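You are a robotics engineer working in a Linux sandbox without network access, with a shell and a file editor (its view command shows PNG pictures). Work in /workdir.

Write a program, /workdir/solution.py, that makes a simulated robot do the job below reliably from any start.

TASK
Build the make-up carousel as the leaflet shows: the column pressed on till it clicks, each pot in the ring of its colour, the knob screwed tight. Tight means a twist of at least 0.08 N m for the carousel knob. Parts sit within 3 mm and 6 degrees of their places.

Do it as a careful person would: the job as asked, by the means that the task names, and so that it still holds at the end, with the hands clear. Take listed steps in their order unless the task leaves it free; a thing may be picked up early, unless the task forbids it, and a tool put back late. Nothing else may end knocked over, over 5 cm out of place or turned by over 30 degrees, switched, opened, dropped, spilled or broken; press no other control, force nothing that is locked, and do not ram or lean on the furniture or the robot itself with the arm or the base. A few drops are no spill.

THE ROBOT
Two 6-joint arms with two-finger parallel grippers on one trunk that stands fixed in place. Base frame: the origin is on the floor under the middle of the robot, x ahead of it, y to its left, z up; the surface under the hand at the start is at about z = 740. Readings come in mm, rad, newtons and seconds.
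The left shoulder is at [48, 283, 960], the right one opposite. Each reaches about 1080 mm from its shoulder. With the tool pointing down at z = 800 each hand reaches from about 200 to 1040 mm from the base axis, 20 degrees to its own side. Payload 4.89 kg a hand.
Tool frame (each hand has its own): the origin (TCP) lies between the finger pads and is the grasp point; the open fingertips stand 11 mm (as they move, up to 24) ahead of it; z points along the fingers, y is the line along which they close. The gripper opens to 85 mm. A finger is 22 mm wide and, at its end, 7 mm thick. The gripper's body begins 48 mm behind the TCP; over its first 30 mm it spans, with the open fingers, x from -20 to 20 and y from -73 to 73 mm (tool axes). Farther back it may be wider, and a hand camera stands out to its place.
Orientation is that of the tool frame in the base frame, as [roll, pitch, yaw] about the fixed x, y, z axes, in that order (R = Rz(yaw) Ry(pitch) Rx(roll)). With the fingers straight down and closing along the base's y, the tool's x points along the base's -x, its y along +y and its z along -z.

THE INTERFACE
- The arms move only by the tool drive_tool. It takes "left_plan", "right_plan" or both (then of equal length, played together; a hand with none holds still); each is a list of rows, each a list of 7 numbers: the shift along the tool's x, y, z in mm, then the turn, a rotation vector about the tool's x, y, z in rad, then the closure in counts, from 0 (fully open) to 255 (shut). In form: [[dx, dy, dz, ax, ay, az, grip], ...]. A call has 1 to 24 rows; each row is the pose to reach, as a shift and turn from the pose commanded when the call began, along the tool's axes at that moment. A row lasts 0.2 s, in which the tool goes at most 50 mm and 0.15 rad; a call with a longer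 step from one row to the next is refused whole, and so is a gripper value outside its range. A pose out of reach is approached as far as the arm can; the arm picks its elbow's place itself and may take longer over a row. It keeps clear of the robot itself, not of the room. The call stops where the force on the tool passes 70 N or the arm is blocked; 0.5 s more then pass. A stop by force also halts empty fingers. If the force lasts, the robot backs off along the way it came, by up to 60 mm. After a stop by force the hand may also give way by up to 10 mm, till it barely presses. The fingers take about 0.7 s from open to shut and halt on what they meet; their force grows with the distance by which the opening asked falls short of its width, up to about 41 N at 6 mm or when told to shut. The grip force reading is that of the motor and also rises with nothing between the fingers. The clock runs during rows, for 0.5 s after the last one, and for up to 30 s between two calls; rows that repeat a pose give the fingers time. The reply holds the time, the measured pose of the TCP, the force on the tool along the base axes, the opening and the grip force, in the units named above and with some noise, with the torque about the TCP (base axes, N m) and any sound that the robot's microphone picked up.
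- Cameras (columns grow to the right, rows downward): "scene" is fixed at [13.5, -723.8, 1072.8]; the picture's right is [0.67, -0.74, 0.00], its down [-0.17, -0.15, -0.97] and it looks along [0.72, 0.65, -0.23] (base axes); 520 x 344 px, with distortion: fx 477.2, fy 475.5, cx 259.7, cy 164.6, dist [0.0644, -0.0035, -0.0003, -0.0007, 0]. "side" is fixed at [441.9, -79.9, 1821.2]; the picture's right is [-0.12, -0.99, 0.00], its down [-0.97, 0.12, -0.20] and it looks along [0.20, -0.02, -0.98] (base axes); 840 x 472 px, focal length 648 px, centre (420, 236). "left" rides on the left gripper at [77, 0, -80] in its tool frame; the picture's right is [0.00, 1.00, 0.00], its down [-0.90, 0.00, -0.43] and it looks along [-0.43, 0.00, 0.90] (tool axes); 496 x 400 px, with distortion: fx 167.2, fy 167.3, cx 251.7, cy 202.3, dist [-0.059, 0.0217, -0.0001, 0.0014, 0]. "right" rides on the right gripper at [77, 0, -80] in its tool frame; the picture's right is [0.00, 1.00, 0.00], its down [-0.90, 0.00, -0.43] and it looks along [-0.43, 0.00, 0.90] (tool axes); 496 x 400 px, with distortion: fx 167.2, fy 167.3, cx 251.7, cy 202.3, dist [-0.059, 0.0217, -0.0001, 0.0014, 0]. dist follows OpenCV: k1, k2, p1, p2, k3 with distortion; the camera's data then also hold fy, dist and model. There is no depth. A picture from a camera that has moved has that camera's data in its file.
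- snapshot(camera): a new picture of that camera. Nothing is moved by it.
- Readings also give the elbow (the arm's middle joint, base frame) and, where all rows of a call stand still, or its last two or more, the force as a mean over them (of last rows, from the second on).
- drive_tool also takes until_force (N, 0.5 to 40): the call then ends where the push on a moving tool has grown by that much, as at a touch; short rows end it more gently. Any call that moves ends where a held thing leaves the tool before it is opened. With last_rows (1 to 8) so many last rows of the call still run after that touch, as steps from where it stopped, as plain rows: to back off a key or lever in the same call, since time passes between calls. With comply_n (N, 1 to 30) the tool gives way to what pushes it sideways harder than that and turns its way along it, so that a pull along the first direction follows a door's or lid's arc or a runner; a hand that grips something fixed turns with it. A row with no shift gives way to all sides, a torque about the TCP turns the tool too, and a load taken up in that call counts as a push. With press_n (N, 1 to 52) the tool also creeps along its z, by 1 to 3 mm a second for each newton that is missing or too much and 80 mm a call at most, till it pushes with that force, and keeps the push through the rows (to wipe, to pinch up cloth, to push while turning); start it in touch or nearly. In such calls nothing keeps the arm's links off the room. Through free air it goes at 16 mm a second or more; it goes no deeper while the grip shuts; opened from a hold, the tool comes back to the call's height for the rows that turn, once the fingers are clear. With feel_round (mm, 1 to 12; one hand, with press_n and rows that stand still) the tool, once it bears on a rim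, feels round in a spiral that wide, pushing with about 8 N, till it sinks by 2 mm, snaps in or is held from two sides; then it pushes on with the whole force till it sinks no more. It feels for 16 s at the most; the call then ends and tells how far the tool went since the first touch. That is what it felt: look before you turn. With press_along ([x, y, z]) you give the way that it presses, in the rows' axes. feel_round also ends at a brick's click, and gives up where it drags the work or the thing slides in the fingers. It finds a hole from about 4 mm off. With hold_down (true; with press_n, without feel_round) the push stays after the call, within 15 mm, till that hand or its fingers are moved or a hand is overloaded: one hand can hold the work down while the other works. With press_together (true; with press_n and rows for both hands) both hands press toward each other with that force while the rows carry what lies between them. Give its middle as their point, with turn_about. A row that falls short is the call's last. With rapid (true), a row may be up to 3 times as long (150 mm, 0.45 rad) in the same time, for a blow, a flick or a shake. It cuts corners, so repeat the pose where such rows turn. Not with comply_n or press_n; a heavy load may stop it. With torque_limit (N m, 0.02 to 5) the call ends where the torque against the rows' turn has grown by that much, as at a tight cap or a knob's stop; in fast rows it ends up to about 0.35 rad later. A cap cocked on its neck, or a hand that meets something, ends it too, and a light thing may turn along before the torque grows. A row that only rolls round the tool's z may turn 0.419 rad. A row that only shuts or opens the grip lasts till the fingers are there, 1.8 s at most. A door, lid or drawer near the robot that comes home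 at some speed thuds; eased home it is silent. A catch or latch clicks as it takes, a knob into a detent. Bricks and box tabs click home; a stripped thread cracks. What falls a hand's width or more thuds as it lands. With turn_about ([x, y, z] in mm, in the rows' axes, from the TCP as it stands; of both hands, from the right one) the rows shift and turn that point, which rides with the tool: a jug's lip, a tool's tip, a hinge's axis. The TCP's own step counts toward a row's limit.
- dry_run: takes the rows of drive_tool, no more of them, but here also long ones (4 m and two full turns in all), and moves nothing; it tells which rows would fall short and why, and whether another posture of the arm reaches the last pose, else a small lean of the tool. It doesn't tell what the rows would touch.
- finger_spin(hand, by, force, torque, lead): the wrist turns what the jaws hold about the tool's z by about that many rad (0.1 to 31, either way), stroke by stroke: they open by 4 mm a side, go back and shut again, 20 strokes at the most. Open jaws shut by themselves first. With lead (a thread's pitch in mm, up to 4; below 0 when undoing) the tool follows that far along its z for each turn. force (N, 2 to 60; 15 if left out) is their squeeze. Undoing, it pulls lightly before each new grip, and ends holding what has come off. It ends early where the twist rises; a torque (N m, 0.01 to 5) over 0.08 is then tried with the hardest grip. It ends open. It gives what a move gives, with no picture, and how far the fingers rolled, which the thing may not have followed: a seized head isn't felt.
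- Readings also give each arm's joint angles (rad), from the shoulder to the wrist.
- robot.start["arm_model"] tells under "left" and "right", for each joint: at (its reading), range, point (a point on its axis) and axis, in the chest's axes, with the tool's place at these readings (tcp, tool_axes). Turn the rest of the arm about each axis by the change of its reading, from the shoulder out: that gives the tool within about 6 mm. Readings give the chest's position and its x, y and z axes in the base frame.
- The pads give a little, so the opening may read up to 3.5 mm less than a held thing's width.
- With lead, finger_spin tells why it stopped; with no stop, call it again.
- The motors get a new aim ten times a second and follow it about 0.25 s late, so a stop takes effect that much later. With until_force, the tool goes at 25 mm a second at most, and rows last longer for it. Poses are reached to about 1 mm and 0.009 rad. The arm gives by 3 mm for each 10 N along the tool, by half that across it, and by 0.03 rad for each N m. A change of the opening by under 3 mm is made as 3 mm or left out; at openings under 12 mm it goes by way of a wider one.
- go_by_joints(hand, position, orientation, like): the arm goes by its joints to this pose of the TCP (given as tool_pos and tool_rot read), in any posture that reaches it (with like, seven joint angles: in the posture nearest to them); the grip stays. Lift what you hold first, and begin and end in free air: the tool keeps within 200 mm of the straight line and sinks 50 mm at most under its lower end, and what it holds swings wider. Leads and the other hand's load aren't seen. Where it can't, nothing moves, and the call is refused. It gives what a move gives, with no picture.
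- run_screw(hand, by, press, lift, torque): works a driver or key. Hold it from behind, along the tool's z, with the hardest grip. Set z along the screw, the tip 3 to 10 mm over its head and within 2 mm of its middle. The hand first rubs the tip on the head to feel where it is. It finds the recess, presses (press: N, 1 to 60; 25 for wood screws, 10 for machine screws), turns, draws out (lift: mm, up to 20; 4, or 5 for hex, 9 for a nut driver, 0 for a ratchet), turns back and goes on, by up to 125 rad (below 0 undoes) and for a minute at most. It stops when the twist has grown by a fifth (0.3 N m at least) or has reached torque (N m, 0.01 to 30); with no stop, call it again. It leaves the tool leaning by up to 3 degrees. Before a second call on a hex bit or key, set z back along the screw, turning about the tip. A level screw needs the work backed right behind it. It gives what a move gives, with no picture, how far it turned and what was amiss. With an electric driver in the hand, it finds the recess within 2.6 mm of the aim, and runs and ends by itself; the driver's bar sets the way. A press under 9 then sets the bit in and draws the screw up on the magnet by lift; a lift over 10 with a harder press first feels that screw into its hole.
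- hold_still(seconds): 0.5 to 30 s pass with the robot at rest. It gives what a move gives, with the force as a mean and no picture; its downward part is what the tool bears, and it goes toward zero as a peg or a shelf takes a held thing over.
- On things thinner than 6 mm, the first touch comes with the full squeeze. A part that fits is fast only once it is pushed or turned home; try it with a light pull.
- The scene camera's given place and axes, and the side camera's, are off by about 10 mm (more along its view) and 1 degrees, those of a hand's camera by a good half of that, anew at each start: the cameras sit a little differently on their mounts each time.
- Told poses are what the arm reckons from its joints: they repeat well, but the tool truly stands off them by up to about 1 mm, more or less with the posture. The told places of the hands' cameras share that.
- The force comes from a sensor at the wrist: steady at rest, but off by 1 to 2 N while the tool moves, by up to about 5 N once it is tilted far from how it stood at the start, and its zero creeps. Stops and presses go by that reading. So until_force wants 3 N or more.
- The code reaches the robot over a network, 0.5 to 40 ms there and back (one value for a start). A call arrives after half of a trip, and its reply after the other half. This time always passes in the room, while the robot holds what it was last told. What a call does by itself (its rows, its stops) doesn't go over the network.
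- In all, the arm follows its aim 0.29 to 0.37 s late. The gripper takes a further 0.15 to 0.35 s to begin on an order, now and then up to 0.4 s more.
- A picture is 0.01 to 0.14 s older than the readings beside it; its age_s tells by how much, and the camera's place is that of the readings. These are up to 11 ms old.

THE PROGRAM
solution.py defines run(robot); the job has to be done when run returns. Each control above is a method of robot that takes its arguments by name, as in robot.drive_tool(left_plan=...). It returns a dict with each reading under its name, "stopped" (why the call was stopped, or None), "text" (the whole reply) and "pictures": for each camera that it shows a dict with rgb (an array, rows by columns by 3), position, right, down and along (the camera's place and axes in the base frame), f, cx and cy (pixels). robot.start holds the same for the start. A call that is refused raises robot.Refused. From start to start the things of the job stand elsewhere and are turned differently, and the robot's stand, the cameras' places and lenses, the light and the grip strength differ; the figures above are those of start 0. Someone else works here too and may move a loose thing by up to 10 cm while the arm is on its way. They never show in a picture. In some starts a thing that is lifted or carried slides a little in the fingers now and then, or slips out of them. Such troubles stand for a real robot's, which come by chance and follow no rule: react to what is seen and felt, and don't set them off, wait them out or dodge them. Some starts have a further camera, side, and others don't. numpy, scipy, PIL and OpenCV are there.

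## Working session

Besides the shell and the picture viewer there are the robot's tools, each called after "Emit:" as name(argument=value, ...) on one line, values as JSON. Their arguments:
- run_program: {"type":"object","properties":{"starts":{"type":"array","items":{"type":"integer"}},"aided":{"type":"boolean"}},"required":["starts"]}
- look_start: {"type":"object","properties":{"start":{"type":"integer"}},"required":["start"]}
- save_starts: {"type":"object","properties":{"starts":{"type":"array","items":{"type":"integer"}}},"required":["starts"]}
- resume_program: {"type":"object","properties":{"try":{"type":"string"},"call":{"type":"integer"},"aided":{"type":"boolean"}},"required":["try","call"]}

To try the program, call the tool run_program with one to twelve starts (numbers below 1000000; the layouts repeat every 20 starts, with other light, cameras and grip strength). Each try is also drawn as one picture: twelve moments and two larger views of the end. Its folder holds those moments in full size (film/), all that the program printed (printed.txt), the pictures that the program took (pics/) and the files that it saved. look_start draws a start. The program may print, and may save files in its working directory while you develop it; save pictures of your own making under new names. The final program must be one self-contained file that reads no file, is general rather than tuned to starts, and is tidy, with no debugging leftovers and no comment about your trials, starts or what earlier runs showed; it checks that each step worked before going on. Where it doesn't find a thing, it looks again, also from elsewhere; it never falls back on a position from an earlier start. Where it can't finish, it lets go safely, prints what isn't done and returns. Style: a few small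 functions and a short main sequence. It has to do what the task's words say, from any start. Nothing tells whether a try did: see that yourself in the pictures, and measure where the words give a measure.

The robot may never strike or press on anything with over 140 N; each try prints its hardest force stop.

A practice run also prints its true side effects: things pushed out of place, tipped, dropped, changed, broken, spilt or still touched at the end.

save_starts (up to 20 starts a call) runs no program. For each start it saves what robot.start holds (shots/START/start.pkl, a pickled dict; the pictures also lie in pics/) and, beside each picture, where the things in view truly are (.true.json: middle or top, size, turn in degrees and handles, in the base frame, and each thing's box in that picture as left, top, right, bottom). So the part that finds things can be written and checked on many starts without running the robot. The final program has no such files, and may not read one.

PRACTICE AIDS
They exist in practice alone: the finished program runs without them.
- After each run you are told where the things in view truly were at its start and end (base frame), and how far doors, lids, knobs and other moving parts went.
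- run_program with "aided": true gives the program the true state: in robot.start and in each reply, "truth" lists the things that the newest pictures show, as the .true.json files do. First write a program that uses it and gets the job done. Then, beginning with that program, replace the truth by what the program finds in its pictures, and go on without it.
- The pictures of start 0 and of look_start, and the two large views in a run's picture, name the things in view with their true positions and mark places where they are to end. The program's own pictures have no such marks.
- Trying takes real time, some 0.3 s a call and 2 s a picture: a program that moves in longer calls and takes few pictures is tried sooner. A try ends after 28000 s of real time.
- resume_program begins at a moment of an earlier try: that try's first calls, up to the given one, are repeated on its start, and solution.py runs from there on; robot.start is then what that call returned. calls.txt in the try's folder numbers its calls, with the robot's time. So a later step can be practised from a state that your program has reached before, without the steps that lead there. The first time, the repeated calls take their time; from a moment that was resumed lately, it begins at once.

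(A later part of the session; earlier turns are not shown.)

```bash
cd /workdir; cut -c1-210 runs/019_start66/log.txt
```

```text
[  34   54.8] calibrated right [-1.4 -1.9  6.9  0.6 -0.2  1.3]
[  51   84.6] calibrated left [-1.  -2.   7.5 -0.2  0.2 -0.4]
[  51   84.6] stock [622.9  -3.5] foot 594,-89 bearing 502,139 large tray 654,234 divider 735,74 divider 742,-71 divider 737,26 divider 740,-23 column 500,210 small tray 661,-306 yellow 483,-328 purple 427,-145
[  58  104.7] found foot at [594.2 -88.9 774. ] lean 0.0 ERR [1.2 0.1 0. ] tt 0 yaw 180.0 [0.81, 0.92, 0.81]
[  58  104.7] ==== fit bearing
[  65  118.3] sighted left foot at [593.5 -88.8 774. ] lean 0.0 ERR [0.5 0.2 0. ] tt 0 yaw 180.0 turn -0.0 [0.78, 0.94, 0.74]
[  71  125.3] found bearing at [501.2 139.8 755. ] lean 0.0 ERR [ 0.2 -0.2  0. ] tt 0 yaw -87.0 [0.69, 0.78, 0.75]
[  76  136.8] picked left bearing at [501.2 140.1 755. ] lean 0.0 ERR [0.2 0.1 0. ] tt 0 yaw -87.0 open 48.5 steep 0 F [-0.4  0.1  0. ]
[  78  141.6] hold kept [0. 0. 0.] [-0. -0.  0.] true slide [0.3 0.2 0.1] at [593.3 -89.2 817.1] lean 0.2 ERR [ 0.3 -0.2  0.1] tt 0 yaw -164.0 sup 0.50
[  80  147.2] lowered gap -0.1 goal [593.5 -88.8 764. ] off [ 0.1 -0.7] F [-0.4 -0.1  0.7]
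[  88  155.7] sighted left foot at [593.8 -88.8 774. ] lean 0.0 ERR [0.8 0.2 0. ] tt 0 yaw 180.0 turn -0.0 [0.78, 0.9, 0.76]
[  88  155.7] checked True bearing at [593.8 -88.8 771. ] lean 0.0 ERR [0.8 0.2 0. ] tt 0 yaw -164.0 [0.61, 0.68, 0.66]
[  88  155.7] ==== fit large tray
[  94  162.8] found large tray at [652.  232.6 771. ] lean 0.0 ERR [0.  0.6 0. ] tt 0 yaw -87.0 [0.66, 0.77, 0.64]
[  99  171.6] picked left large tray at [652.1 232.7 771. ] lean 0.0 ERR [0.1 0.7 0. ] tt 0 yaw -87.0 open 31.8 steep 0 F [-0.1  0.5  0.7]
[ 101  175.3] hold kept [0. 0. 0.] [0. 0. 0.] true slide [ 0.3 -0.4  0.3] at [593.3 -88.6 833.3] lean 0.1 ERR [0.3 0.4 0.3] tt 0 yaw -87.0 sup 0.46
[ 103  180.0] lowered gap 0.2 goal [593.8 -88.8 778. ] off [0.8 0. ] F [0.1 0.2 0.7]
[ 111  188.7] sighted left large tray at [594.5 -88.4 801. ] lean 0.0 ERR [0.5 0.6 0. ] tt 0 yaw -87.0 turn 2.5 [0.7, 0.76, 0.72]
[ 111  188.7] checked True large tray at [594.5 -88.4 801. ] lean 0.0 ERR [0.5 0.6 0. ] tt 0 yaw -87.0 [0.7, 0.76, 0.72]
[ 111  188.7] ==== fit divider
[ 129  213.7] found divider at [734.8  73.2 771. ] lean 0.0 ERR [-0.2  0.2  0. ] tt 0 yaw 3.0 [0.58, 0.8, 0.68]
[ 134  222.4] picked left divider at [734.9  73.3 771. ] lean 0.0 ERR [-0.1  0.3  0. ] tt 0 yaw 3.0 open 4.1 steep 0 F [-0.1  0.   0.6]
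[ 136  225.7] hold kept [0. 0. 0.] [0. 0. 0.] true slide [-0.3  0.1 -0.6] at [647.7 -86.2 845.4] lean 0.2 ERR [-0.3 -0.2 -0.6] tt 0 yaw 2.0 sup 0.33
[ 136  225.7] turned by 0.3 now 2.7 at [594.5 -88.4 801. ] lean 0.0 ERR [0.5 0.6 0. ] tt 0 yaw -87.0
[ 138  231.0] lowered gap -0.3 goal [647.4 -85.8 782. ] off [-0.3 -0.5] F [-0.6  0.1  1.3]
[ 146  240.1] sighted left large tray at [594.4 -88.4 801. ] lean 0.0 ERR [0.4 0.6 0. ] tt 0 yaw -87.0 turn 2.7 [0.69, 0.77, 0.73]
[ 146  240.1] checked True divider at [647.3 -85.9 805. ] lean 0.0 ERR [0.3 0.1 0. ] tt 0 yaw 3.0 [0.36, 0.47, 0.53]
[ 146  240.1] ==== fit divider
[ 153  253.9] sighted right large tray at [594.9 -88.8 801. ] lean 0.0 ERR [0.9 0.2 0. ] tt 0 yaw -87.0 turn 2.7 [0.68, 0.75, 0.7]
[ 159  262.2] found divider at [742.3 -70.8 771. ] lean 0.0 ERR [0.3 0.2 0. ] tt 0 yaw 3.0 [0.56, 0.79, 0.59]
[ 164  270.8] picked right divider at [742.5 -70.8 771. ] lean 0.0 ERR [0.5 0.2 0. ] tt 0 yaw 3.0 open 4.1 steep 0 F [-0.2  0.6  0.3]
[ 166  276.1] hold CHANGED [-1.9 -0.   2.9] [-0.   0.2 -0. ] true slide [ 0.1 -0.3  0.6] at [592.4 -37.9 841.6] lean 0.4 ERR [ 0.4 -1.9 -2.4] tt 0 yaw -87.0 sup 0.62
[ 166  276.1] turned by 0.2 now 3.0 at [594.9 -88.8 801. ] lean 0.0 ERR [0.9 0.2 0. ] tt 0 yaw -87.0
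[ 168  280.1] lowered gap 14.7 goal [592.1 -35.9 782. ] off [0.5 0.3] F [-0.6 -0.4  0.1]
[ 169  287.9]    reply drive_tool ['the right tool went since the first touch: [1.1, -2.0, -12.5]', 'stopped in row 10 (right hand): it sank and bears again, or is held from two sides; the commanded pose is now
[ 169  287.9] pressed 10 {'feel_round': 4} [593.4 -35.8 834.2] [0.3 0.1 1.2]
[ 178  299.7] sighted right large tray at [594.7 -89.  801. ] lean 0.0 ERR [0.7 0.  0. ] tt 0 yaw -89.0 turn 1.0 [0.66, 0.73, 0.73]
[ 178  299.7] checked True divider at [593.8 -36.  805. ] lean 0.0 ERR [0.8 0.  0. ] tt 0 yaw -89.0 [0.38, 0.35, 0.6]
[ 178  299.7] ==== fit divider
[ 185  313.2] sighted left large tray at [594.2 -88.7 801. ] lean 0.0 ERR [0.2 0.3 0. ] tt 0 yaw -89.0 turn 1.5 [0.69, 0.78, 0.74]
[ 191  321.2] found divider at [737.1  25.3 771. ] lean 0.0 ERR [0.1 0.3 0. ] tt 0 yaw 3.0 [0.59, 0.81, 0.67]
[ 196  329.9] picked left divider at [737.2  25.3 771. ] lean 0.0 ERR [0.2 0.3 0. ] tt 0 yaw 3.0 open 4.1 steep 0 F [0.4 0.4 0.8]
[ 198  333.4] hold kept [0. 0. 0.] [0. 0. 0.] true slide [0.6 0.1 0.5] at [541.6 -90.1 845.5] lean 0.1 ERR [ 0.6 -0.1  0.5] tt 0 yaw 2.0 sup 0.49
[ 198  333.4] turned by -0.0 now 1.5 at [594.2 -88.7 801. ] lean 0.0 ERR [0.2 0.3 0. ] tt 0 yaw -89.0
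[ 200  338.8] lowered gap -0.1 goal [541.3 -90.  782. ] off [ 0.1 -0.2] F [0.2 0.1 1.6]
[ 208  347.5] sighted left large tray at [594.2 -88.7 801. ] lean 0.0 ERR [0.2 0.3 0. ] tt 0 yaw -89.0 turn 1.7 [0.7, 0.75, 0.73]
[ 208  347.5] checked True divider at [541.2 -90.3 805. ] lean 0.0 ERR [ 0.2 -0.3  0. ] tt 0 yaw 2.0 [0.34, 0.2, 0.52]
[ 208  347.5] ==== fit divider
[ 214  354.0] found divider at [739.6 -25.6 771. ] lean 0.0 ERR [ 0.6 -2.6  0. ] tt 0 yaw 3.0 [0.3, 0.46, 0.35]
[ 216  357.3] PRINT Trying again: the divider is no longer where it was.
[ 216  357.3] ==== fit divider
[ 222  363.4] found divider at [739.5 -22.7 771. ] lean 0.0 ERR [0.5 0.3 0. ] tt 0 yaw 3.0 [0.64, 0.65, 0.59]
[ 227  372.1] picked left divider at [739.8 -22.5 771. ] lean 0.0 ERR [0.8 0.5 0. ] tt 0 yaw 3.0 open 4.1 steep 0 F [0.  0.2 0.5]
[ 229  377.4] hold kept [0. 0. 0.] [0. 0. 0.] true slide [0.8 0.1 0.3] at [ 595.9 -141.8  845.3] lean 0.4 ERR [-0.1 -0.8  0.3] tt 0 yaw -88.0 sup 0.54
[ 229  377.4] turned by -7.0 now -5.3 at [594.2 -88.7 801. ] lean 0.0 ERR [0.2 0.3 0. ] tt 0 yaw -89.0
[ 231  381.2] lowered gap 19.8 goal [ 589.3 -141.5  782. ] off [ 0.1 -0.1] F [-0.1  0.   1.1]
[ 232  398.5]    reply drive_tool ['the left tool went since the first touch: [5.1, -1.4, -4.3]']
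[ 233  399.8] pressed 10 {'feel_round': 4} [ 594.9 -143.2  850. ] [-0.4  0.7  3.7]
[ 234  400.9] PRINT Trying again: the divider doesn't go into its place.
[ 236  406.2] hold CHANGED [ 1.1  0.  -4. ] [ 0.  0. -0.] true slide [ 0.9 -0.4 -0.8] at [608.8 129.4 800.2] lean 0.4 ERR [-0.2  0.4  3.2] tt 1 yaw 0.0 sup 0.61
[ 238  410.3] lowered gap 4.4 goal [610.9 129.5 748. ] off [-0.8 -0. ] F [-0.1  0.1  1.2]
[ 240  413.1] ==== fit divider
[ 246  420.3] sighted left large tray at [593.8 -88.8 801. ] lean 0.0 ERR [0.8 0.2 0. ] tt 0 yaw -84.0 turn 6.0 [0.69, 0.74, 0.75]
[ 252  426.3] found divider at [609.7 129.8 771. ] lean 0.0 ERR [-0.3  0.8  0. ] tt 0 yaw 0.0 [0.65, 0.8, 0.73]
[ 257  435.1] picked left divider at [609.8 129.8 771. ] lean 0.0 ERR [-0.2  0.8  0. ] tt 0 yaw 0.0 open 4.1 steep 0 F [0.4 0.3 0.5]
[ 259  440.0] hold kept [0. 0. 0.] [0. 0. 0.] true slide [-0.2  0.2 -0.7] at [ 599.8 -141.8  844.3] lean 0.0 ERR [-0.2  0.2 -0.7] tt 0 yaw -84.0 sup 0.50
[ 259  440.0] turned by -7.3 now -1.3 at [593.8 -88.8 801. ] lean 0.0 ERR [0.8 0.2 0. ] tt 0 yaw -84.0
[ 261  443.6] lowered gap 20.0 goal [ 592.7 -141.8  782. ] off [ 0.3 -0.5] F [0.2 0.2 1.1]
[ 262  454.8]    reply drive_tool ['the left tool went since the first touch: [4.6, -3.2, -21.5]', 'stopped in row 10 (left hand): it sank and bears again, or is held from two sides; the commanded pose is now t
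[ 262  454.8] pressed 10 {'feel_round': 4} [ 597.6 -145.7  832.6] [0.1 0.3 1.6]
[ 271  467.1] sighted left large tray at [594.  -88.2 801. ] lean 0.0 ERR [-0.   0.8  0. ] tt 0 yaw -81.0 turn 9.2 [0.66, 0.75, 0.72]
[ 271  467.1] checked True divider at [ 602.5 -140.5  805. ] lean 0.0 ERR [5.5 2.5 0. ] tt 0 yaw -90.0 [0.16, 0.16, 0.15]
[ 271  467.1] ==== fit column
[ 277  474.6] found column at [498.1 215.  817. ] lean 0.0 ERR [1.1 0.  0. ] tt 0 yaw -87.0 [0.62, 0.61, 0.64]
[ 282  486.6] picked left column at [498.  215.1 817. ] lean 0.0 ERR [1.  0.1 0. ] tt 0 yaw -87.0 open 14.1 steep 0 F [0.1 0.4 0.5]
[ 284  490.5] hold kept [0. 0. 0.] [0. 0. 0.] true slide [ 0.7 -0.1  0.6] at [594.7 -87.9 907.6] lean 0.4 ERR [0.7 0.1 0.6] tt 1 yaw -95.0 sup 0.58
[ 286  494.6] lowered gap 1.9 goal [594.  -88.2 812. ] off [0.2 0.1] F [0.  0.7 1. ]
[ 288  498.5] pressed 20 {} [595.  -88.4 915.2] [0.  0.2 8.6]
[ 289  501.1]    reply drive_tool ['heard: snap']
[ 290  502.4] pressed 30 {} [594.8 -88.3 911.8] [-0.3 -0.5 10.2]
[ 292  505.5] PRINT Trying again: the left hand was stopped on its way.
[ 292  505.5] ==== fit column
[ 299  517.9] sighted right large tray at [594.3 -88.2 801. ] lean 0.0 ERR [ 0.3 -0.2  0. ] tt 0 yaw -81.0 turn 15.0 [0.64, 0.74, 0.63]
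[ 299  517.9] checked True column at [594.3 -88.2 881. ] lean 0.0 ERR [ 0.3 -0.2  0. ] tt 0 yaw -94.0 [0.48, 0.49, 0.45]
[ 299  517.9] ==== fit small tray
[ 305  524.5] found small tray at [ 660.8 -306.9  773. ] lean 0.0 ERR [0.8 0.1 0. ] tt 0 yaw -165.0 [0.63, 0.83, 0.7]
[ 310  532.9] picked right small tray at [ 660.9 -307.1  773. ] lean 0.0 ERR [ 0.9 -0.1  0. ] tt 0 yaw -165.0 open 25.2 steep 0 F [-0.5  0.   1. ]
[ 311  534.3]    reply drive_tool ['stopped in row 4 (right hand): the held thing left the tool; the commanded pose is now the measured one']
[ 311  534.3] PRINT Trying again: the small tray slipped out of the fingers.
[ 312  535.5] ==== fit small tray
[ 318  542.0] found small tray at [ 660.  -307.1  773. ] lean 0.0 ERR [ 0.  -0.1  0. ] tt 0 yaw -163.0 [0.63, 0.79, 0.69]
[ 323  550.5] picked right small tray at [ 660.3 -307.2  773. ] lean 0.0 ERR [ 0.3 -0.2  0. ] tt 0 yaw -163.0 open 25.2 steep 0 F [-0.8 -0.1  0.4]
[ 325  554.5] hold kept [0. 0. 0.] [0. 0. 0.] true slide [1.3 0.2 0.2] at [594.3 -88.2 985.2] lean 0.1 ERR [ 1.3 -0.2  0.2] tt 0 yaw -165.0 sup 0.64
[ 328  562.7] lowered gap -0.1 goal [594.3 -88.2 887. ] off [ 0.9 -0.5] F [0.1 1.  0.7]
[ 336  571.7] sighted right small tray at [594.5 -87.8 912. ] lean 0.0 ERR [0.5 0.2 0. ] tt 0 yaw -165.0 turn 105.3 [0.6, 0.78, 0.71]
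[ 336  571.7] checked True small tray at [594.5 -87.8 912. ] lean 0.0 ERR [0.5 0.2 0. ] tt 0 yaw -165.0 [0.6, 0.78, 0.71]
[ 336  571.7] ==== fit yellow
[ 342  579.9] found yellow at [ 481.8 -331.8  768. ] lean 0.0 ERR [0.8 0.2 0. ] tt 0 yaw -76.0 [0.77, 0.81, 0.82]
[ 347  589.5] picked right yellow at [ 482.  -331.9  768. ] lean 0.0 ERR [1.  0.1 0. ] tt 0 yaw -76.0 open 41.1 steep 0 F [0.2 0.3 0.4]
[ 349  593.6] hold kept [0. 0. 0.] [0. 0. 0.] true slide [ 0.9  0.2 -0.1] at [637.9 -98.2 964.9] lean 0.3 ERR [ 0.9 -0.2 -0.1] tt 0 yaw -78.0 sup 0.76
[ 349  593.6] turned by 0.0 now 105.3 at [594.5 -87.8 912. ] lean 0.0 ERR [0.5 0.2 0. ] tt 0 yaw -165.0
[ 351  599.7] lowered gap 0.1 goal [637.  -98.9 891. ] off [ 0.4 -0.3] F [-0.2  0.7  1.5]
[ 359  609.4] sighted right small tray at [594.3 -87.9 912. ] lean 0.0 ERR [0.3 0.1 0. ] tt 0 yaw -165.0 turn 105.6 [0.61, 0.81, 0.73]
[ 359  609.4] checked True yellow at [636.9 -98.9 911. ] lean 0.0 ERR [0.9 0.1 0. ] tt 0 yaw -77.0 [0.62, 0.85, 0.74]
[ 359  609.4] ==== fit purple
[ 365  618.5] found purple at [ 428.3 -145.7  757.7] lean 90.2 ERR [0.3 0.3 0.7] tt 90 yaw -89.0 [0.73, 0.76, 0.71]
[ 365  618.5] move aside purple [403.9  84.5 740. ]
[ 370  629.1] picked right purple at [ 428.3 -145.9  757.9] lean 90.4 ERR [0.3 0.1 0.9] tt 90 yaw -89.0 open 33.3 steep 30 F [ 0.2 -0.5  0.9]
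[ 372  634.2] hold kept [0. 0. 0.] [0. 0. 0.] true slide [ 0.8 -0.2  1.7] at [403.9  84.3 789.2] lean 0.2 ERR [1.9 0.3 0.2] tt 0 yaw -167.0 sup 0.63
[ 374  638.4] lowered gap -0.3 goal [403.9  84.5 740. ] off [-0.  -0.3] F [ 0.5  1.8 -1.8]
[ 383  655.4] sighted left small tray at [594.2 -87.6 912. ] lean 0.0 ERR [0.2 0.4 0. ] tt 0 yaw -165.0 turn 105.4 [0.67, 0.81, 0.69]
[ 389  664.1] found purple at [402.4  84.7 764. ] lean 0.0 ERR [0.4 0.7 0. ] tt 0 yaw -166.0 [0.79, 0.82, 0.81]
[ 394  673.9] picked left purple at [402.6  84.8 764. ] lean 0.0 ERR [0.6 0.8 0. ] tt 0 yaw -166.0 open 33.3 steep 0 F [0.2 0.6 1. ]
[ 396  678.1] hold kept [0. 0. 0.] [0. 0. 0.] true slide [ 0.3  0.  -0.2] at [ 563.2 -118.9  939.8] lean 0.2 ERR [ 0.2  0.1 -0.2] tt 0 yaw -136.0 sup 0.62
[ 396  678.1] turned by -0.3 now 105.1 at [594.2 -87.6 912. ] lean 0.0 ERR [0.2 0.4 0. ] tt 0 yaw -165.0
[ 398  682.1] lowered gap 0.2 goal [ 563.1 -118.8  891. ] off [0.2 0.4] F [0.  0.4 1.7]
[ 406  691.6] sighted left small tray at [594.2 -87.5 912. ] lean 0.0 ERR [0.2 0.5 0. ] tt 0 yaw -165.0 turn 104.9 [0.69, 0.81, 0.69]
[ 406  691.6] checked True purple at [ 563.  -118.5  915. ] lean 0.0 ERR [-0.   0.5  0. ] tt 0 yaw -137.0 [0.67, 0.62, 0.73]
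[ 406  691.6] ==== fit teal
[ 413  705.0] sighted right small tray at [594.6 -87.8 912. ] lean 0.0 ERR [0.6 0.2 0. ] tt 0 yaw -165.0 turn 105.0 [0.64, 0.82, 0.7]
[ 419  713.6] found teal at [ 460.7 -224.8  763. ] lean 13.2 ERR [0.7 0.2 1. ] tt 14 yaw -158.0 [0.7, 0.84, 0.75]
[ 424  723.9] picked right teal at [ 460.8 -224.9  763. ] lean 13.8 ERR [0.8 0.1 1. ] tt 14 yaw -158.0 open 48.8 steep 14 F [0.4 0.4 0.7]
[ 426  728.4] hold CHANGED [ 2.3 -0.  -3.2] [ 0.  -0.8  0. ] true slide [ 0.7 -0.2  0.5] at [582.2 -42.5 966.7] lean 0.7 ERR [-0.8  1.5  3.7] tt 0 yaw 139.0 sup 0.66
[ 426  728.4] turned by 0.0 now 105.0 at [594.6 -87.8 912. ] lean 0.0 ERR [0.6 0.2 0. ] tt 0 yaw -165.0
[ 428  734.5] lowered gap 4.5 goal [583.2 -45.3 891. ] off [0.7 0.1] F [-0.5  1.   0.6]
[ 429  751.8]    reply drive_tool ['the right tool went since the first touch: [-2.5, 0.5, -0.6]']
[ 430  753.0] pressed 10 {'feel_round': 4} [582.9 -45.8 926.9] [ 0.2 -0.5  4.9]
[ 431  754.2] PRINT Trying again: the teal doesn't go into its place.
[ 433  758.7] hold CHANGED [-2.   0.   3.2] [0.  0.5 0. ] true slide [-1.5  0.2  3.8] at [602.5 121.8 787.6] lean 0.8 ERR [ 0.5 -0.2  0.6] tt 0 yaw -161.0 sup 0.77
[ 435  762.7] lowered gap 0.9 goal [601.9 120.5 748. ] off [-1.4  0.7] F [0.9 1.4 0.5]
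[ 437  765.4] ==== fit teal
[ 444  779.4] sighted left small tray at [593.8 -88.3 912. ] lean 0.0 ERR [0.8 0.7 0. ] tt 0 yaw -165.0 turn 104.9 [0.7, 0.82, 0.71]
[ 450  786.2] found teal at [599.8 121.6 765. ] lean 0.0 ERR [-0.2  0.6  0. ] tt 0 yaw -160.0 [0.77, 0.84, 0.87]
[ 455  795.8] picked left teal at [600.4 121.7 765. ] lean 0.0 ERR [0.4 0.7 0. ] tt 0 yaw -160.0 open 48.8 steep 0 F [ 0.1 -0.1  1.3]
[ 457  800.7] hold kept [0. 0. 0.] [0. 0. 0.] true slide [ 1.2 -0.7  0.3] at [581.9 -46.  964.3] lean 0.1 ERR [ 0.9 -1.   0.3] tt 0 yaw 123.0 sup 0.32
[ 457  800.7] turned by 0.6 now 105.4 at [593.8 -88.3 912. ] lean 0.0 ERR [0.8 0.7 0. ] tt 0 yaw -165.0
[ 459  806.9] lowered gap 0.3 goal [582.1 -45.9 891. ] off [-0.4  0.1] F [0.3 0.  1.1]
[ 467  817.8] sighted left small tray at [593.7 -88.1 912. ] lean 0.0 ERR [ 0.7 -0.1  0. ] tt 0 yaw -165.0 turn 105.1 [0.68, 0.82, 0.72]
[ 467  817.8] checked True teal at [582.2 -45.6 908. ] lean 0.0 ERR [ 1.2 -0.6  0. ] tt 0 yaw 123.0 [0.5, 0.45, 0.56]
[ 467  817.8] ==== fit knob
[ 473  826.2] found knob at [518.9 349.8 763.5] lean 0.0 ERR [-0.1  0.8  0.5] tt 0 yaw -137.0 [0.55, 0.49, 0.47]
[ 478  835.5] picked left knob at [519.  349.5 763.5] lean 0.0 ERR [-0.   0.5  0.5] tt 0 yaw -137.0 open 31.4 steep 0 F [0.  0.4 1. ]
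[ 480  839.8] hold kept [0. 0. 0.] [0. 0. 0.] true slide [-0.7 -0.4 -0.1] at [593.3 -88.6 985.9] lean 0.1 ERR [-0.7  0.4 -0.1] tt 3 yaw -137.0 sup 0.48
[ 482  843.8] lowered gap 0.3 goal [593.7 -88.1 946. ] off [0.1 0.3] F [ 0.4 -0.3  0.7]
[ 483  864.3]    reply finger_spin ['fingers rolled: 6.283', 'strokes: 3']
[ 484  865.6] spun False [593.5 -87.9 983.8] [0.2 0.3 0.8]
[ 493  879.9] sighted left small tray at [593.2 -87.8 912. ] lean 0.0 ERR [0.2 0.2 0. ] tt 0 yaw -168.0 turn 102.0 [0.67, 0.85, 0.69]
[ 493  879.9] checked True knob at [593.2 -87.8 960.2] lean 0.0 ERR [0.2 1.2 0.2] tt 0 yaw -136.0 [0.39, 0.58, 0.58]
[ 500  892.7] sighted right small tray at [593.8 -88.  912. ] lean 0.0 ERR [0.8 0.  0. ] tt 0 yaw -168.0 turn 102.3 [0.6, 0.83, 0.65]
[ 502  900.3] helper swung [ 0.2 -0.2  0.   2.5  0.8 -1.4 -0. ]
[ 509  961.5]    reply finger_spin ['fingers rolled: 10.001', 'strokes: 5']
[ 510  962.8] spun False [593.2 -87.1 974.6] [0.3 0.6 0.6]
[ 511 1005.4]    reply finger_spin ['fingers rolled: 10.001', 'strokes: 5']
[ 512 1006.7] spun False [593.2 -87.9 975.1] [-0.1  1.   0.6]
[ 513 1049.3]    reply finger_spin ['fingers rolled: 10.001', 'strokes: 5']
[ 514 1050.6] spun False [592.6 -87.7 975.4] [0.6 0.8 0.7]
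[ 515 1075.3]    reply finger_spin ['fingers rolled: 1.431', 'strokes: 3', 'stopped: the twist at the wrist rose to the torque asked for']
[ 516 1076.6] spun True [593.4 -87.7 975.7] [0.1 0.6 0.2]
[ 522 1085.1] tightened True 0.31 yaw 0.41 helper 27.4 [-0.3 -4.3 -2.3]
[ 533 1107.9] sighted left small tray at [592.9 -87.9 912. ] lean 0.0 ERR [-0.1  0.1  0. ] tt 0 yaw -178.0 turn 92.1 [0.62, 0.83, 0.69]
[ 533 1107.9] checked True knob at [592.9 -87.9 953.5] lean 0.0 ERR [-0.1  1.1 -0.5] tt 0 yaw -150.0 [0.51, 0.67, 0.39]
[ 533 1107.9] PRINT The carousel is built.
[ 535 1114.1] END real 2796 s cpu 57 {'drive_tool': 1680, 'snapshot': 106, 'finger_spin': 940, 'go_by_joints': 9}
```

```bash
cd /workdir; f(){ grep -a -v -E "sighted|hold kept|calibrated|stock|checked True|turned by -?0\.|lowered gap -?[01]\.|found .* ERR \[ ?-?[01]\.[0-9 ] +-?[01]\.[0-9 ] +-?[01]\.|picked .* ERR \[ ?-?[01]\.[0-9 ] +-?[01]\.[0-9 ] +-?[01]\." runs/$1/log.txt | cut -c1-190; }; for s in 0 21 42; do echo "#### $s"; f 019_start$s; done; grep -a -E "foot" runs/019_start42/log.txt | head -8 | cut -c1-190
```

```text
#### 0
[  58  104.2] ==== fit bearing
[  87  144.1] ==== fit large tray
[ 117  188.3] ==== fit divider
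[ 137  220.8] hold CHANGED [ 2.5  0.  -8. ] [ 0.  -2.7 -0. ] true slide [0.2 0.3 0.7] at [695.7 -46.1 852.6] lean 2.6 ERR [-2.3 -0.1  8.6] tt 0 yaw -6.0 sup 0.43
[ 139  224.8] lowered gap 24.0 goal [698.2 -46.3 782. ] off [0.1 0.4] F [0.1 0.  0.2]
[ 140  243.8]    reply drive_tool ['the right tool went since the first touch: [0.3, 4.4, -1.2]']
[ 141  245.0] pressed 10 {'feel_round': 4} [701.1 -41.9 833.1] [-0.3 -0.4  2.3]
[ 142  246.0] PRINT Trying again: the divider doesn't go into its place.
[ 146  252.9] lowered gap 10.1 goal [446.   54.5 740. ] off [-0.2 -0. ] F [ 0.9 -0.1  0.5]
[ 148  255.5] ==== fit divider
[ 168  288.5] hold CHANGED [-9.9 -0.  20.2] [-0.   2.1  0. ] true slide [-1.  -0.7 -0. ] at [708.9 -42.7 823.8] lean 2.2 ERR [  8.9   0.3 -20.2] tt 0 yaw -3.0 sup 0.54
[ 170  291.5] lowered gap 11.4 goal [698.6 -41.7 782. ] off [-0.5  0.5] F [ 0.2 -0.3  0.6]
[ 171  297.0]    reply drive_tool ['the left tool went since the first touch: [3.6, 1.1, -12.4]', 'stopped in row 10 (left hand): it sank and bears again, or is held from two sides; the comm
[ 171  297.0] pressed 10 {'feel_round': 4} [690.5 -40.  853. ] [ 1.6 -0.4  0.5]
[ 180  307.1] checked False divider at [698.1 -41.8 805. ] lean 0.0 ERR [-0.9  0.2 -8. ] tt 18 yaw -3.0 [0.18, 0.54, 0.16]
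[ 180  307.1] PRINT Trying again: the divider doesn't sit right.
[ 180  307.1] ==== fit divider
[ 199  337.2] PRINT Trying again: there is no room to grip the divider.
[ 199  337.2] ==== fit divider
[ 205  345.0] PRINT Trying again: there is no room to grip the divider.
[ 205  345.0] ==== fit divider
[ 211  352.1] PRINT Not finished: there is no room to grip the divider. Not fitted: divider, divider, divider, divider, column, small tray, yellow, purple, teal, knob
[ 213  359.3] END real 612 s cpu 36 {'drive_tool': 519, 'snapshot': 50}
#### 21
[  58  101.8] ==== fit bearing
[  88  150.5] ==== fit large tray
[ 111  182.9] ==== fit divider
[ 141  230.0] ==== fit divider
[ 164  264.7] ==== fit divider
[ 187  297.5] ==== fit divider
[ 200  315.9] turned by -7.5 now -44.2 at [606.4 -60.9 801. ] lean 0.0 ERR [0.4 0.1 0. ] tt 0 yaw 53.0
[ 202  319.4] lowered gap 20.4 goal [569.4 -98.8 782. ] off [ 0.5 -0.1] F [0.2 0.  1.3]
[ 203  332.0]    reply drive_tool ['the right tool went since the first touch: [0.2, -6.1, -20.4]', 'stopped in row 10 (right hand): it sank and bears again, or is held from two sides; the c
[ 203  332.0] pressed 10 {'feel_round': 4} [ 569.9 -104.8  834.1] [ 0.4 -0.4  2.3]
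[ 212  342.9] ==== fit column
[ 232  378.8] hold CHANGED [-3.  -0.   3.1] [-0.   1.6  0. ] true slide [-1.  -0.3 -0.2] at [608.  -61.8 903.6] lean 1.7 ERR [ 2.   0.2 -3.4] tt 0 yaw -96.0 sup 0.65
[ 236  386.6] pressed 20 {} [601.3 -61.1 914.6] [0.6 0.8 7.9]
[ 237  389.2]    reply drive_tool ['heard: snap']
[ 238  390.4] pressed 30 {} [602.7 -61.2 911.8] [ 3.6 -0.6  9.3]
[ 240  393.4] PRINT Trying again: the left hand was stopped on its way.
[ 240  393.4] ==== fit column
[ 247  405.4] ==== fit small tray
[ 271  442.8] ==== fit yellow
[ 294  478.6] ==== fit purple
[ 300  485.9] found purple at [ 660.4 -461.1  759.2] lean 92.6 ERR [-0.6  0.9  2.2] tt 90 yaw 7.0 [0.71, 0.76, 0.55]
[ 300  485.9] move aside purple [ 669.5 -476.5  740. ]
[ 324  532.3] hold CHANGED [-2.3 -0.   2. ] [ 0.   5.8 -0. ] true slide [-0.2 -0.7  0.2] at [646.9 -41.9 937.2] lean 5.9 ERR [ 1.9  1.1 -1.8] tt 0 yaw -1.0 sup 0.56
[ 334  544.8] checked False purple at [645.4 -42.2 915. ] lean 0.0 ERR [ 0.4 -0.2  0. ] tt 0 yaw -2.0 [0.54, 0.68, 0.12]
[ 334  544.8] PRINT Trying again: the purple doesn't sit right.
[ 334  544.8] ==== fit purple
[ 347  568.1] hold CHANGED [-0.7  0.   0. ] [0.  4.4 0. ] true slide [-0.5 -0.5  1.7] at [646.2 -42.4 939.7] lean 4.6 ERR [0.2 0.6 1.7] tt 1 yaw -6.0 sup 0.40
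[ 349  572.1] lowered gap 2.9 goal [645.4 -42.2 891. ] off [-0.  -0.2] F [-0.1  0.2  1.1]
[ 357  580.2] checked False purple at [645.7 -42.1 915. ] lean 0.0 ERR [-0.3 -0.1  0. ] tt 0 yaw -4.0 [0.54, 0.58, 0.21]
[ 357  580.2] PRINT Trying again: the purple doesn't sit right.
[ 357  580.2] ==== fit purple
[ 370  603.2] hold CHANGED [-3.3 -0.   3.3] [ 0.   5.3 -0. ] true slide [-0.5  0.   1.5] at [648.8 -41.9 937.2] lean 5.2 ERR [ 2.8  0.1 -1.8] tt 0 yaw -7.0 sup 0.57
[ 380  616.2] checked False purple at [644.9 -42.7 915. ] lean 0.0 ERR [-0.1  0.3  0. ] tt 0 yaw -7.0 [0.61, 0.63, 0.12]
[ 380  616.2] PRINT Trying again: the purple doesn't sit right.
[ 380  616.2] ==== fit purple
[ 393  640.3] hold CHANGED [-2.8  0.   3.7] [0.  5.7 0. ] true slide [-0.1  0.1  1.4] at [647.6 -42.3 965.7] lean 5.5 ERR [ 2.6  0.7 -2.3] tt 0 yaw -2.0 sup 0.55
[ 403  654.9] checked False purple at [644.7 -42.3 915. ] lean 0.0 ERR [-0.3 -0.3  0. ] tt 0 yaw 1.0 [0.58, 0.59, 0.14]
[ 403  654.9] PRINT Trying again: the purple doesn't sit right.
[ 403  654.9] ==== fit purple
[ 416  677.7] hold CHANGED [-2.8 -0.   4.1] [0.  5.6 0. ] true slide [-0.  -0.2  1.3] at [647.6 -42.  965.2] lean 5.6 ERR [ 2.6  1.  -2.8] tt 1 yaw 7.0 sup 0.52
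[ 426  692.8] checked False purple at [644.5 -42.1 915. ] lean 0.0 ERR [-0.5 -0.1  0. ] tt 0 yaw 6.0 [0.55, 0.61, 0.12]
[ 426  692.8] PRINT Not finished: the purple doesn't sit right. Not fitted: purple, teal, knob
[ 428  698.5] END real 1211 s cpu 71 {'drive_tool': 1049, 'snapshot': 84}
#### 42
[  58  102.4] move aside foot [564.5 -80.5 740. ]
[  67  116.6] lowered gap 7.3 goal [564.5 -80.5 740. ] off [ 0.1 -0.3] F [-0.4  0.1 -9.3]
[  75  125.9] PRINT Trying again: the foot doesn't stand level.
[  81  131.9] move aside foot [564.1 -80.1 740. ]
[  90  144.8] lowered gap 9.0 goal [564.1 -80.1 740. ] off [ 0.3 -0.3] F [-0.5 -0.6 -9.4]
[  98  153.7] PRINT Trying again: the foot doesn't stand level.
[ 104  160.8] move aside foot [563.3 -79.7 740. ]
[ 113  173.6] lowered gap 9.3 goal [563.3 -79.7 740. ] off [0.7 0.1] F [ -0.4  -0.1 -10. ]
[ 121  182.1] PRINT Trying again: the foot doesn't stand level.
[ 127  188.4] move aside foot [562.9 -78.9 740. ]
[ 136  201.4] lowered gap 8.7 goal [562.9 -78.9 740. ] off [-0.7 -0.4] F [-0.2 -0.1 -9.6]
[ 144  210.3] PRINT Trying again: the foot doesn't stand level.
[ 150  216.6] move aside foot [561.7 -78.3 740. ]
[ 159  229.6] lowered gap 8.5 goal [561.7 -78.3 740. ] off [ 0.5 -0.4] F [-0.2 -0.1 -9.4]
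[ 167  238.9] PRINT Not finished: the foot doesn't stand level. Not fitted: foot, bearing, large tray, divider, divider, divider, divider, column, small tray, yellow, purple, teal, knob
[ 169  244.3] END real 334 s cpu 24 {'drive_tool': 274, 'snapshot': 35}
[  51   82.5] stock [ 774.5 -159.5] foot 631,-193 bearing 748,-170 large tray 813,171 divider 890,-232 divider 889,-183 divider 887,-87 divider 887,-135 column 657,69 small tray 832,-440 yel
[  58  102.4] found foot at [ 631.  -192.6  774. ] lean 0.0 ERR [1.  1.4 0. ] tt 0 yaw -93.0 [0.8, 0.92, 0.78]
[  58  102.4] move aside foot [564.5 -80.5 740. ]
[  63  110.5] picked right foot at [ 631.2 -192.6  774. ] lean 0.0 ERR [1.2 1.4 0. ] tt 0 yaw -93.0 open 16.0 steep 1 F [ 0.3 -2.4  0.8]
[  75  125.9] found foot at [564.  -80.  772.1] lean 3.7 ERR [1.  1.  1.1] tt 4 yaw -94.0 [0.74, 0.74, 0.75]
[  75  125.9] PRINT Trying again: the foot doesn't stand level.
[  81  131.9] found foot at [564.1 -80.1 771.6] lean 3.7 ERR [1.1 0.9 0.6] tt 4 yaw -94.0 [0.78, 0.78, 0.76]
[  81  131.9] move aside foot [564.1 -80.1 740. ]
```

```bash
cd /workdir; f(){ grep -a -v -E "sighted|hold kept|calibrated|stock|checked True|turned by -?0\.|lowered gap -?[01]\.|found .* ERR \[ ?-?[01]\.[0-9 ] +-?[01]\.[0-9 ] +-?[01]\.|picked .* ERR \[ ?-?[01]\.[0-9 ] +-?[01]\.[0-9 ] +-?[01]\.|fingers rolled: 10|spun False" runs/$1/log.txt | cut -c1-190; }; for s in 88 111; do echo "#### $s"; f 019_start$s; done
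```

```text
#### 88
[  57   99.5] ==== fit bearing
[  78  133.7] lowered gap 32.4 goal [571.9  58.1 764. ] off [ 0.4 -0.3] F [-0.1 -0.2 -1.4]
[  79  137.7]    reply drive_tool ['the left tool went since the first touch: [0.3, -0.3, -31.8]', 'stopped in row 10 (left hand): it sank and bears again, or is held from two sides; the com
[  79  137.7] pressed 10 {'feel_round': 4} [572.8  57.6 788.6] [ 0.2 -0.3  1.5]
[  88  147.5] ==== fit large tray
[ 103  171.6] lowered gap 5.4 goal [572.   58.1 778. ] off [ 0.3 -0.1] F [-0.3 -0.5 -1.7]
[ 104  189.3]    reply drive_tool ['the left tool went since the first touch: [-2.0, -0.5, 0.1]']
[ 105  190.6] pressed 10 {'feel_round': 4} [570.3  56.9 827.4] [10.   5.7  1. ]
[ 114  201.0] ==== fit divider
[ 137  235.6] ==== fit divider
[ 160  274.1] ==== fit divider
[ 180  308.3] hold CHANGED [-6.7  0.  16.8] [ 0.   2.3 -0. ] true slide [-0.7  0.2 -0.2] at [523.9  51.7 827.9] lean 2.1 ERR [  5.9   0.7 -17.1] tt 0 yaw 9.0 sup 0.42
[ 190  321.3] checked False divider at [518.3  51.7 805. ] lean 0.0 ERR [  3.3   0.7 -10. ] tt 22 yaw 9.0 [0.09, 0.07, 0.09]
[ 190  321.3] PRINT Trying again: the divider doesn't sit right.
[ 190  321.3] ==== fit divider
[ 210  357.3] hold CHANGED [-5.2 -0.  13.1] [-0.   0.8  0. ] true slide [-0.6  0.8 -0. ] at [523.5  51.9 831.8] lean 1.0 ERR [  4.5  -0.1 -13.2] tt 1 yaw 8.0 sup 0.18
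[ 210  357.3] turned by -1.7 now 6.5 at [570.9  58.6 801. ] lean 0.0 ERR [-1.1 -0.4  0. ] tt 0 yaw -83.0
[ 220  370.2] checked False divider at [518.2  53.3 805. ] lean 0.0 ERR [  4.2   2.3 -10. ] tt 22 yaw 1.0 [0.14, 0.19, 0.09]
[ 220  370.2] PRINT Trying again: the divider doesn't sit right.
[ 220  370.2] ==== fit divider
[ 226  377.1] found divider at [509.9  50.6 812.9] lean 3.7 ERR [-4.1 -0.4 -2.1] tt 22 yaw 1.0 [0.24, 0.56, 0.27]
[ 231  390.4] picked left divider at [510.7  51.  813.5] lean 5.6 ERR [-3.3  0.  -1.5] tt 22 yaw 1.0 open 3.9 steep 6 F [-0.8 -0.3  0.4]
[ 233  393.0] hold CHANGED [-3.3 -0.   6.6] [-0.  -0.4  0. ] true slide [-3.   0.4 -0.6] at [521.4  53.6 838.8] lean 0.4 ERR [ 0.4 -0.4 -7.2] tt 17 yaw 6.0 sup 0.24
[ 233  393.0] turned by -1.5 now 4.5 at [570.9  58.8 801. ] lean 0.0 ERR [-1.1 -0.2  0. ] tt 0 yaw -85.0
[ 243  407.0] checked False divider at [518.   54.6 805. ] lean 0.0 ERR [-5.  -0.4 -8. ] tt 18 yaw 5.0 [0.08, 0.51, 0.09]
[ 243  407.0] PRINT Trying again: the divider doesn't sit right.
[ 243  407.0] ==== fit divider
[ 254  425.3] picked left divider at [520.9  54.7 813.7] lean 14.4 ERR [-2.1 -0.3  0.7] tt 18 yaw 5.0 open 3.9 steep 14 F [-0.9  0.   0.7]
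[ 256  427.8] turned by -1.0 now 3.7 at [570.8  59.  801. ] lean 0.0 ERR [-1.2 -0.   0. ] tt 0 yaw -85.0
[ 266  441.9] ==== fit divider
[ 279  464.1] hold CHANGED [-1.6  0.   3. ] [-0.  -1.9  0. ] true slide [-0.1  0.6  2.9] at [573.5   4.4 841.8] lean 1.7 ERR [-0.5 -1.6 -0.2] tt 0 yaw -86.0 sup 0.64
[ 279  464.1] turned by -6.0 now -2.3 at [570.6  59.1 801. ] lean 0.0 ERR [-0.4  0.1  0. ] tt 0 yaw -86.0
[ 281  467.7] lowered gap 19.5 goal [568.5   6.2 782. ] off [-0.4 -0. ] F [-0.1  0.1  0.5]
[ 282  484.9]    reply drive_tool ['the left tool went since the first touch: [6.4, -4.0, -4.7]']
[ 283  486.2] pressed 10 {'feel_round': 4} [574.3   2.5 852.2] [ 2.6 -0.4  3.1]
[ 284  487.2] PRINT Trying again: the divider doesn't go into its place.
[ 286  492.2] hold CHANGED [-0.9  0.   4.3] [0.  1.8 0. ] true slide [ 1.   0.6 -0.3] at [672.8 243.4 789.4] lean 2.2 ERR [ 1.8 -0.6 -4.6] tt 3 yaw 0.0 sup 0.25
[ 288  496.2] lowered gap -3.9 goal [674.  243.5 748. ] off [-0.7 -0. ] F [ 0.2  0.5 -0.2]
[ 290  499.0] ==== fit divider
[ 309  525.3] hold CHANGED [0.7 0.  2.5] [ 0.   4.3 -0. ] true slide [-0.5  0.6 -0.1] at [578.2   7.1 842.4] lean 4.2 ERR [-0.8  1.1 -2.6] tt 0 yaw -80.0 sup 0.54
[ 309  525.3] turned by -6.7 now 2.7 at [570.1  58.6 801. ] lean 0.0 ERR [-0.9  0.6  0. ] tt 0 yaw -80.0
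[ 311  529.1] lowered gap 19.5 goal [572.6   5.7 782. ] off [-0.2  0. ] F [-0.1  0.5  1.5]
[ 312  538.5]    reply drive_tool ['the left tool went since the first touch: [0.8, 2.3, -20.4]', 'stopped in row 10 (left hand): it sank and bears again, or is held from two sides; the comm
[ 312  538.5] pressed 10 {'feel_round': 4} [573.2   9.7 835.9] [0.  0.2 1.6]
[ 321  550.4] ==== fit column
[ 334  573.0] hold CHANGED [-4.2 -0.   6.2] [ 0.   1.7 -0. ] true slide [-0.1  0.5  0.9] at [574.1  59.7 900.6] lean 1.8 ERR [ 4.1 -0.3 -5.4] tt 0 yaw -90.0 sup 0.45
[ 336  576.7] lowered gap 2.0 goal [570.6  59.5 812. ] off [ 0.2 -0.6] F [ 0.3  0.5 -1.4]
[ 338  580.7] pressed 20 {} [566.   58.8 915.1] [0.1 0.6 8.3]
[ 340  584.6] pressed 30 {} [566.3  58.9 914.9] [ 1.   0.6 11.8]
[ 341  587.3]    reply drive_tool ['heard: snap']
[ 342  588.6] pressed 40 {} [567.4  58.9 912. ] [ 5.6 -0.3 15.6]
[ 344  592.2] PRINT Trying again: the left hand was stopped on its way.
[ 344  592.2] ==== fit column
[ 350  598.9] ==== fit small tray
[ 381  649.6] ==== fit yellow
[ 404  686.0] ==== fit purple
[ 427  721.1] ==== fit teal
[ 441  747.8] hold CHANGED [ 1.2 -0.  -1.1] [-0.  5. -0.] true slide [ 0.6  0.2 -0.7] at [558.5 103.5 965.3] lean 4.8 ERR [-0.5  0.5  0.3] tt 0 yaw 60.0 sup 0.52
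[ 451  764.4] ==== fit knob
[ 464  785.3] move aside knob [665.  495.5 740. ]
[ 471  801.2] hold CHANGED [-5.7 -0.   5. ] [-0.  -0.1 -0. ] true slide [-1.2  0.8  0.7] at [663.6 495.1 773.9] lean 90.1 ERR [-1.4 -0.9 -6.1] tt 89 yaw -95.0 sup 0.38
[ 473  805.5] lowered gap -6.8 goal [680.5 496.  756. ] off [-0.6  0.2] F [-2.7 -0.9  1.5]
[ 481  816.5] move aside knob [665.9 497.3 740. ]
[ 505  857.8] hold CHANGED [ 5.1  0.  -6.1] [  0.  -12.5  -0. ] true slide [-1.   1.4  0.1] at [564.9  58.9 993.2] lean 12.4 ERR [-6.1 -1.1  6.2] tt 0 yaw -164.0 sup 0.43
[ 507  861.9] lowered gap 9.6 goal [570.5  58.8 946. ] off [0.4 0.2] F [-0.5  0.9  0.6]
[ 508  879.2]    reply drive_tool ['the left tool went since the first touch: [0.4, -0.6, 0.0]']
[ 509  880.5] pressed 10 {'feel_round': 4} [579.4  58.7 985.4] [-1.6  0.2  2.5]
[ 510  881.5] PRINT Trying again: the knob doesn't go into its place.
[ 514  888.8] lowered gap 9.7 goal [674.  225.5 748. ] off [0.4 0.3] F [-1.5  0.5  0.7]
[ 516  891.6] ==== fit knob
[ 538  957.0]    reply finger_spin ['fingers rolled: 6.283', 'strokes: 4']
[ 556  988.8] helper swung [ 0.5  0.   0.   2.4  0.8 -1.5  0. ]
[ 569 1166.1]    reply finger_spin ['fingers rolled: 1.396', 'strokes: 3', 'stopped: the twist at the wrist rose to the torque asked for']
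[ 570 1167.4] spun True [569.8  59.8 975.1] [-0.6  1.  -0.5]
[ 577 1178.3] tightened True 0.36 yaw 0.39 helper 27.3 [ 1.7 -1.6  0.8]
[ 588 1200.5] PRINT The carousel is built.
[ 590 1206.1] END real 2984 s cpu 72 {'drive_tool': 1822, 'snapshot': 109, 'finger_spin': 975, 'go_by_joints': 9}
#### 111
[  58  103.9] move aside foot [677.  -20.5 748. ]
[  63  112.1] picked right foot at [696. -46. 774.] lean 0.0 ERR [-1. -0.  0.] tt 0 yaw 84.0 open 16.0 steep 0 F [0.1 2.3 0.1]
[  75  127.5] ==== fit bearing
[  97  163.7] lowered gap 32.5 goal [677.6 -20.9 764. ] off [0.1 0.2] F [ 0.5  0.5 -1.6]
[  98  183.0]    reply drive_tool ['the left tool went since the first touch: [-3.9, 1.3, -1.8]']
[  99  184.3] pressed 10 {'feel_round': 4} [674.  -19.5 788. ] [-2.6  0.5  5.2]
[ 108  193.8] ==== fit large tray
[ 131  225.3] ==== fit divider
[ 154  257.8] ==== fit divider
[ 184  308.7] ==== fit divider
[ 197  327.2] hold CHANGED [-3.5 -0.   8.3] [0.  1.9 0. ] true slide [-0.8 -0.2 -0.2] at [623.7 -15.1 836.5] lean 2.0 ERR [ 2.7 -0.1 -8.5] tt 0 yaw -7.0 sup 0.58
[ 199  331.4] lowered gap 4.8 goal [620.5 -15.3 782. ] off [0.3 0.4] F [-0.2 -0.2  1.5]
[ 200  338.8]    reply drive_tool ['the right tool went since the first touch: [1.7, 0.8, -14.6]', 'stopped in row 10 (right hand): it sank and bears again, or is held from two sides; the co
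[ 200  338.8] pressed 10 {'feel_round': 4} [617.6 -13.8 832.6] [-0.2 -0.7  2.2]
[ 201  339.9] PRINT Trying again: the divider doesn't go into its place.
[ 205  347.6] lowered gap -7.6 goal [470.   42.5 740. ] off [0.4 0.3] F [-0.6 -0.5  2.6]
[ 207  350.1] ==== fit divider
[ 237  397.9] ==== fit divider
[ 257  432.2] hold CHANGED [-2.4  0.   0.2] [ 0. -2.  0.] true slide [-0.6 -0.3  0.1] at [666.9 -71.2 844.9] lean 1.8 ERR [-0.1  1.8 -0.1] tt 0 yaw 84.0 sup 0.70
[ 259  436.6] lowered gap 10.4 goal [666.8 -73.3 782. ] off [0.7 0.3] F [-0.1  0.1  1.1]
[ 260  447.6]    reply drive_tool ['the right tool went since the first touch: [-1.4, 2.6, -10.3]', 'stopped in row 10 (right hand): it sank and bears again, or is held from two sides; the c
[ 260  447.6] pressed 10 {'feel_round': 4} [665.3 -72.  834.6] [-0.3  0.1  1.3]
[ 269  459.8] ==== fit column
[ 293  503.8] pressed 20 {} [674.2 -20.7 915. ] [-0.5  0.7  8.6]
[ 294  506.4]    reply drive_tool ['heard: snap']
[ 295  507.7] pressed 30 {} [674.  -20.6 913.6] [-0.7  0.8 12.7]
[ 297  511.3] PRINT Trying again: the left hand was stopped on its way.
[ 297  511.3] ==== fit column
[ 303  517.5] ==== fit small tray
[ 322  547.6]    reply drive_tool ['stopped in row 4 (right hand): the held thing left the tool; the commanded pose is now the measured one']
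[ 322  547.6] PRINT Trying again: the small tray slipped out of the fingers.
[ 323  548.8] ==== fit small tray
[ 347  585.7] ==== fit yellow
[ 370  623.7] ==== fit purple
[ 394  665.4] checked False purple at [709.7 -44.  915. ] lean 0.0 ERR [-0.3 -0.   0. ] tt 0 yaw 18.0 [0.09, 0.69, 0.57]
[ 394  665.4] PRINT Trying again: the purple doesn't sit right.
[ 394  665.4] ==== fit purple
[ 417  704.6] checked False purple at [709.7 -44.3 915. ] lean 0.0 ERR [-1.3  0.7  0. ] tt 0 yaw 33.0 [0.11, 0.66, 0.49]
[ 417  704.6] PRINT Trying again: the purple doesn't sit right.
[ 417  704.6] ==== fit purple
[ 440  742.5] checked False purple at [709.4 -44.6 915. ] lean 0.0 ERR [-0.6  0.4  0. ] tt 0 yaw 32.0 [0.13, 0.62, 0.56]
[ 440  742.5] PRINT Trying again: the purple doesn't sit right.
[ 440  742.5] ==== fit purple
[ 453  768.0] hold CHANGED [-2.2  0.   3. ] [-0.  5.  0.] true slide [-0.6 -0.1  0.8] at [711.5 -45.5 936.8] lean 4.9 ERR [ 1.5 -0.5 -2.2] tt 0 yaw 45.0 sup 0.50
[ 463  781.6] ==== fit teal
[ 476  804.2] hold CHANGED [-0.2 -0.  -0.3] [-0.   4.7 -0. ] true slide [-0.5 -0.4  0.7] at [633.6 -40.7 964. ] lean 4.8 ERR [-0.4  0.3  1. ] tt 0 yaw 174.0 sup 0.63
[ 486  819.9] ==== fit knob
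[ 506  853.6] hold CHANGED [-0.3 -0.   3.8] [-0.   0.1  0. ] true slide [-1.   0.2  4.8] at [674.3 -21.2 982.1] lean 0.1 ERR [-0.7 -0.2  1.1] tt 0 yaw 60.0 sup 0.38
[ 509  887.8]    reply finger_spin ['fingers rolled: 6.283', 'strokes: 4']
[ 527  919.9] helper swung [ 0.3  0.1  0.   2.3  0.8 -1.5  0. ]
[ 540 1100.0]    reply finger_spin ['fingers rolled: 3.578', 'strokes: 3', 'stopped: the twist at the wrist rose to the torque asked for']
[ 541 1101.2] spun True [673.2 -21.5 975.1] [ 0.6 -0.4  0.4]
[ 546 1112.2] tightened True 0.31 yaw 0.43 helper 27.5 [-2.  -1.7  0.8]
[ 557 1134.3] PRINT The carousel is built.
[ 559 1140.2] END real 2705 s cpu 77 {'drive_tool': 1583, 'snapshot': 104, 'finger_spin': 928, 'go_by_joints': 9}
```

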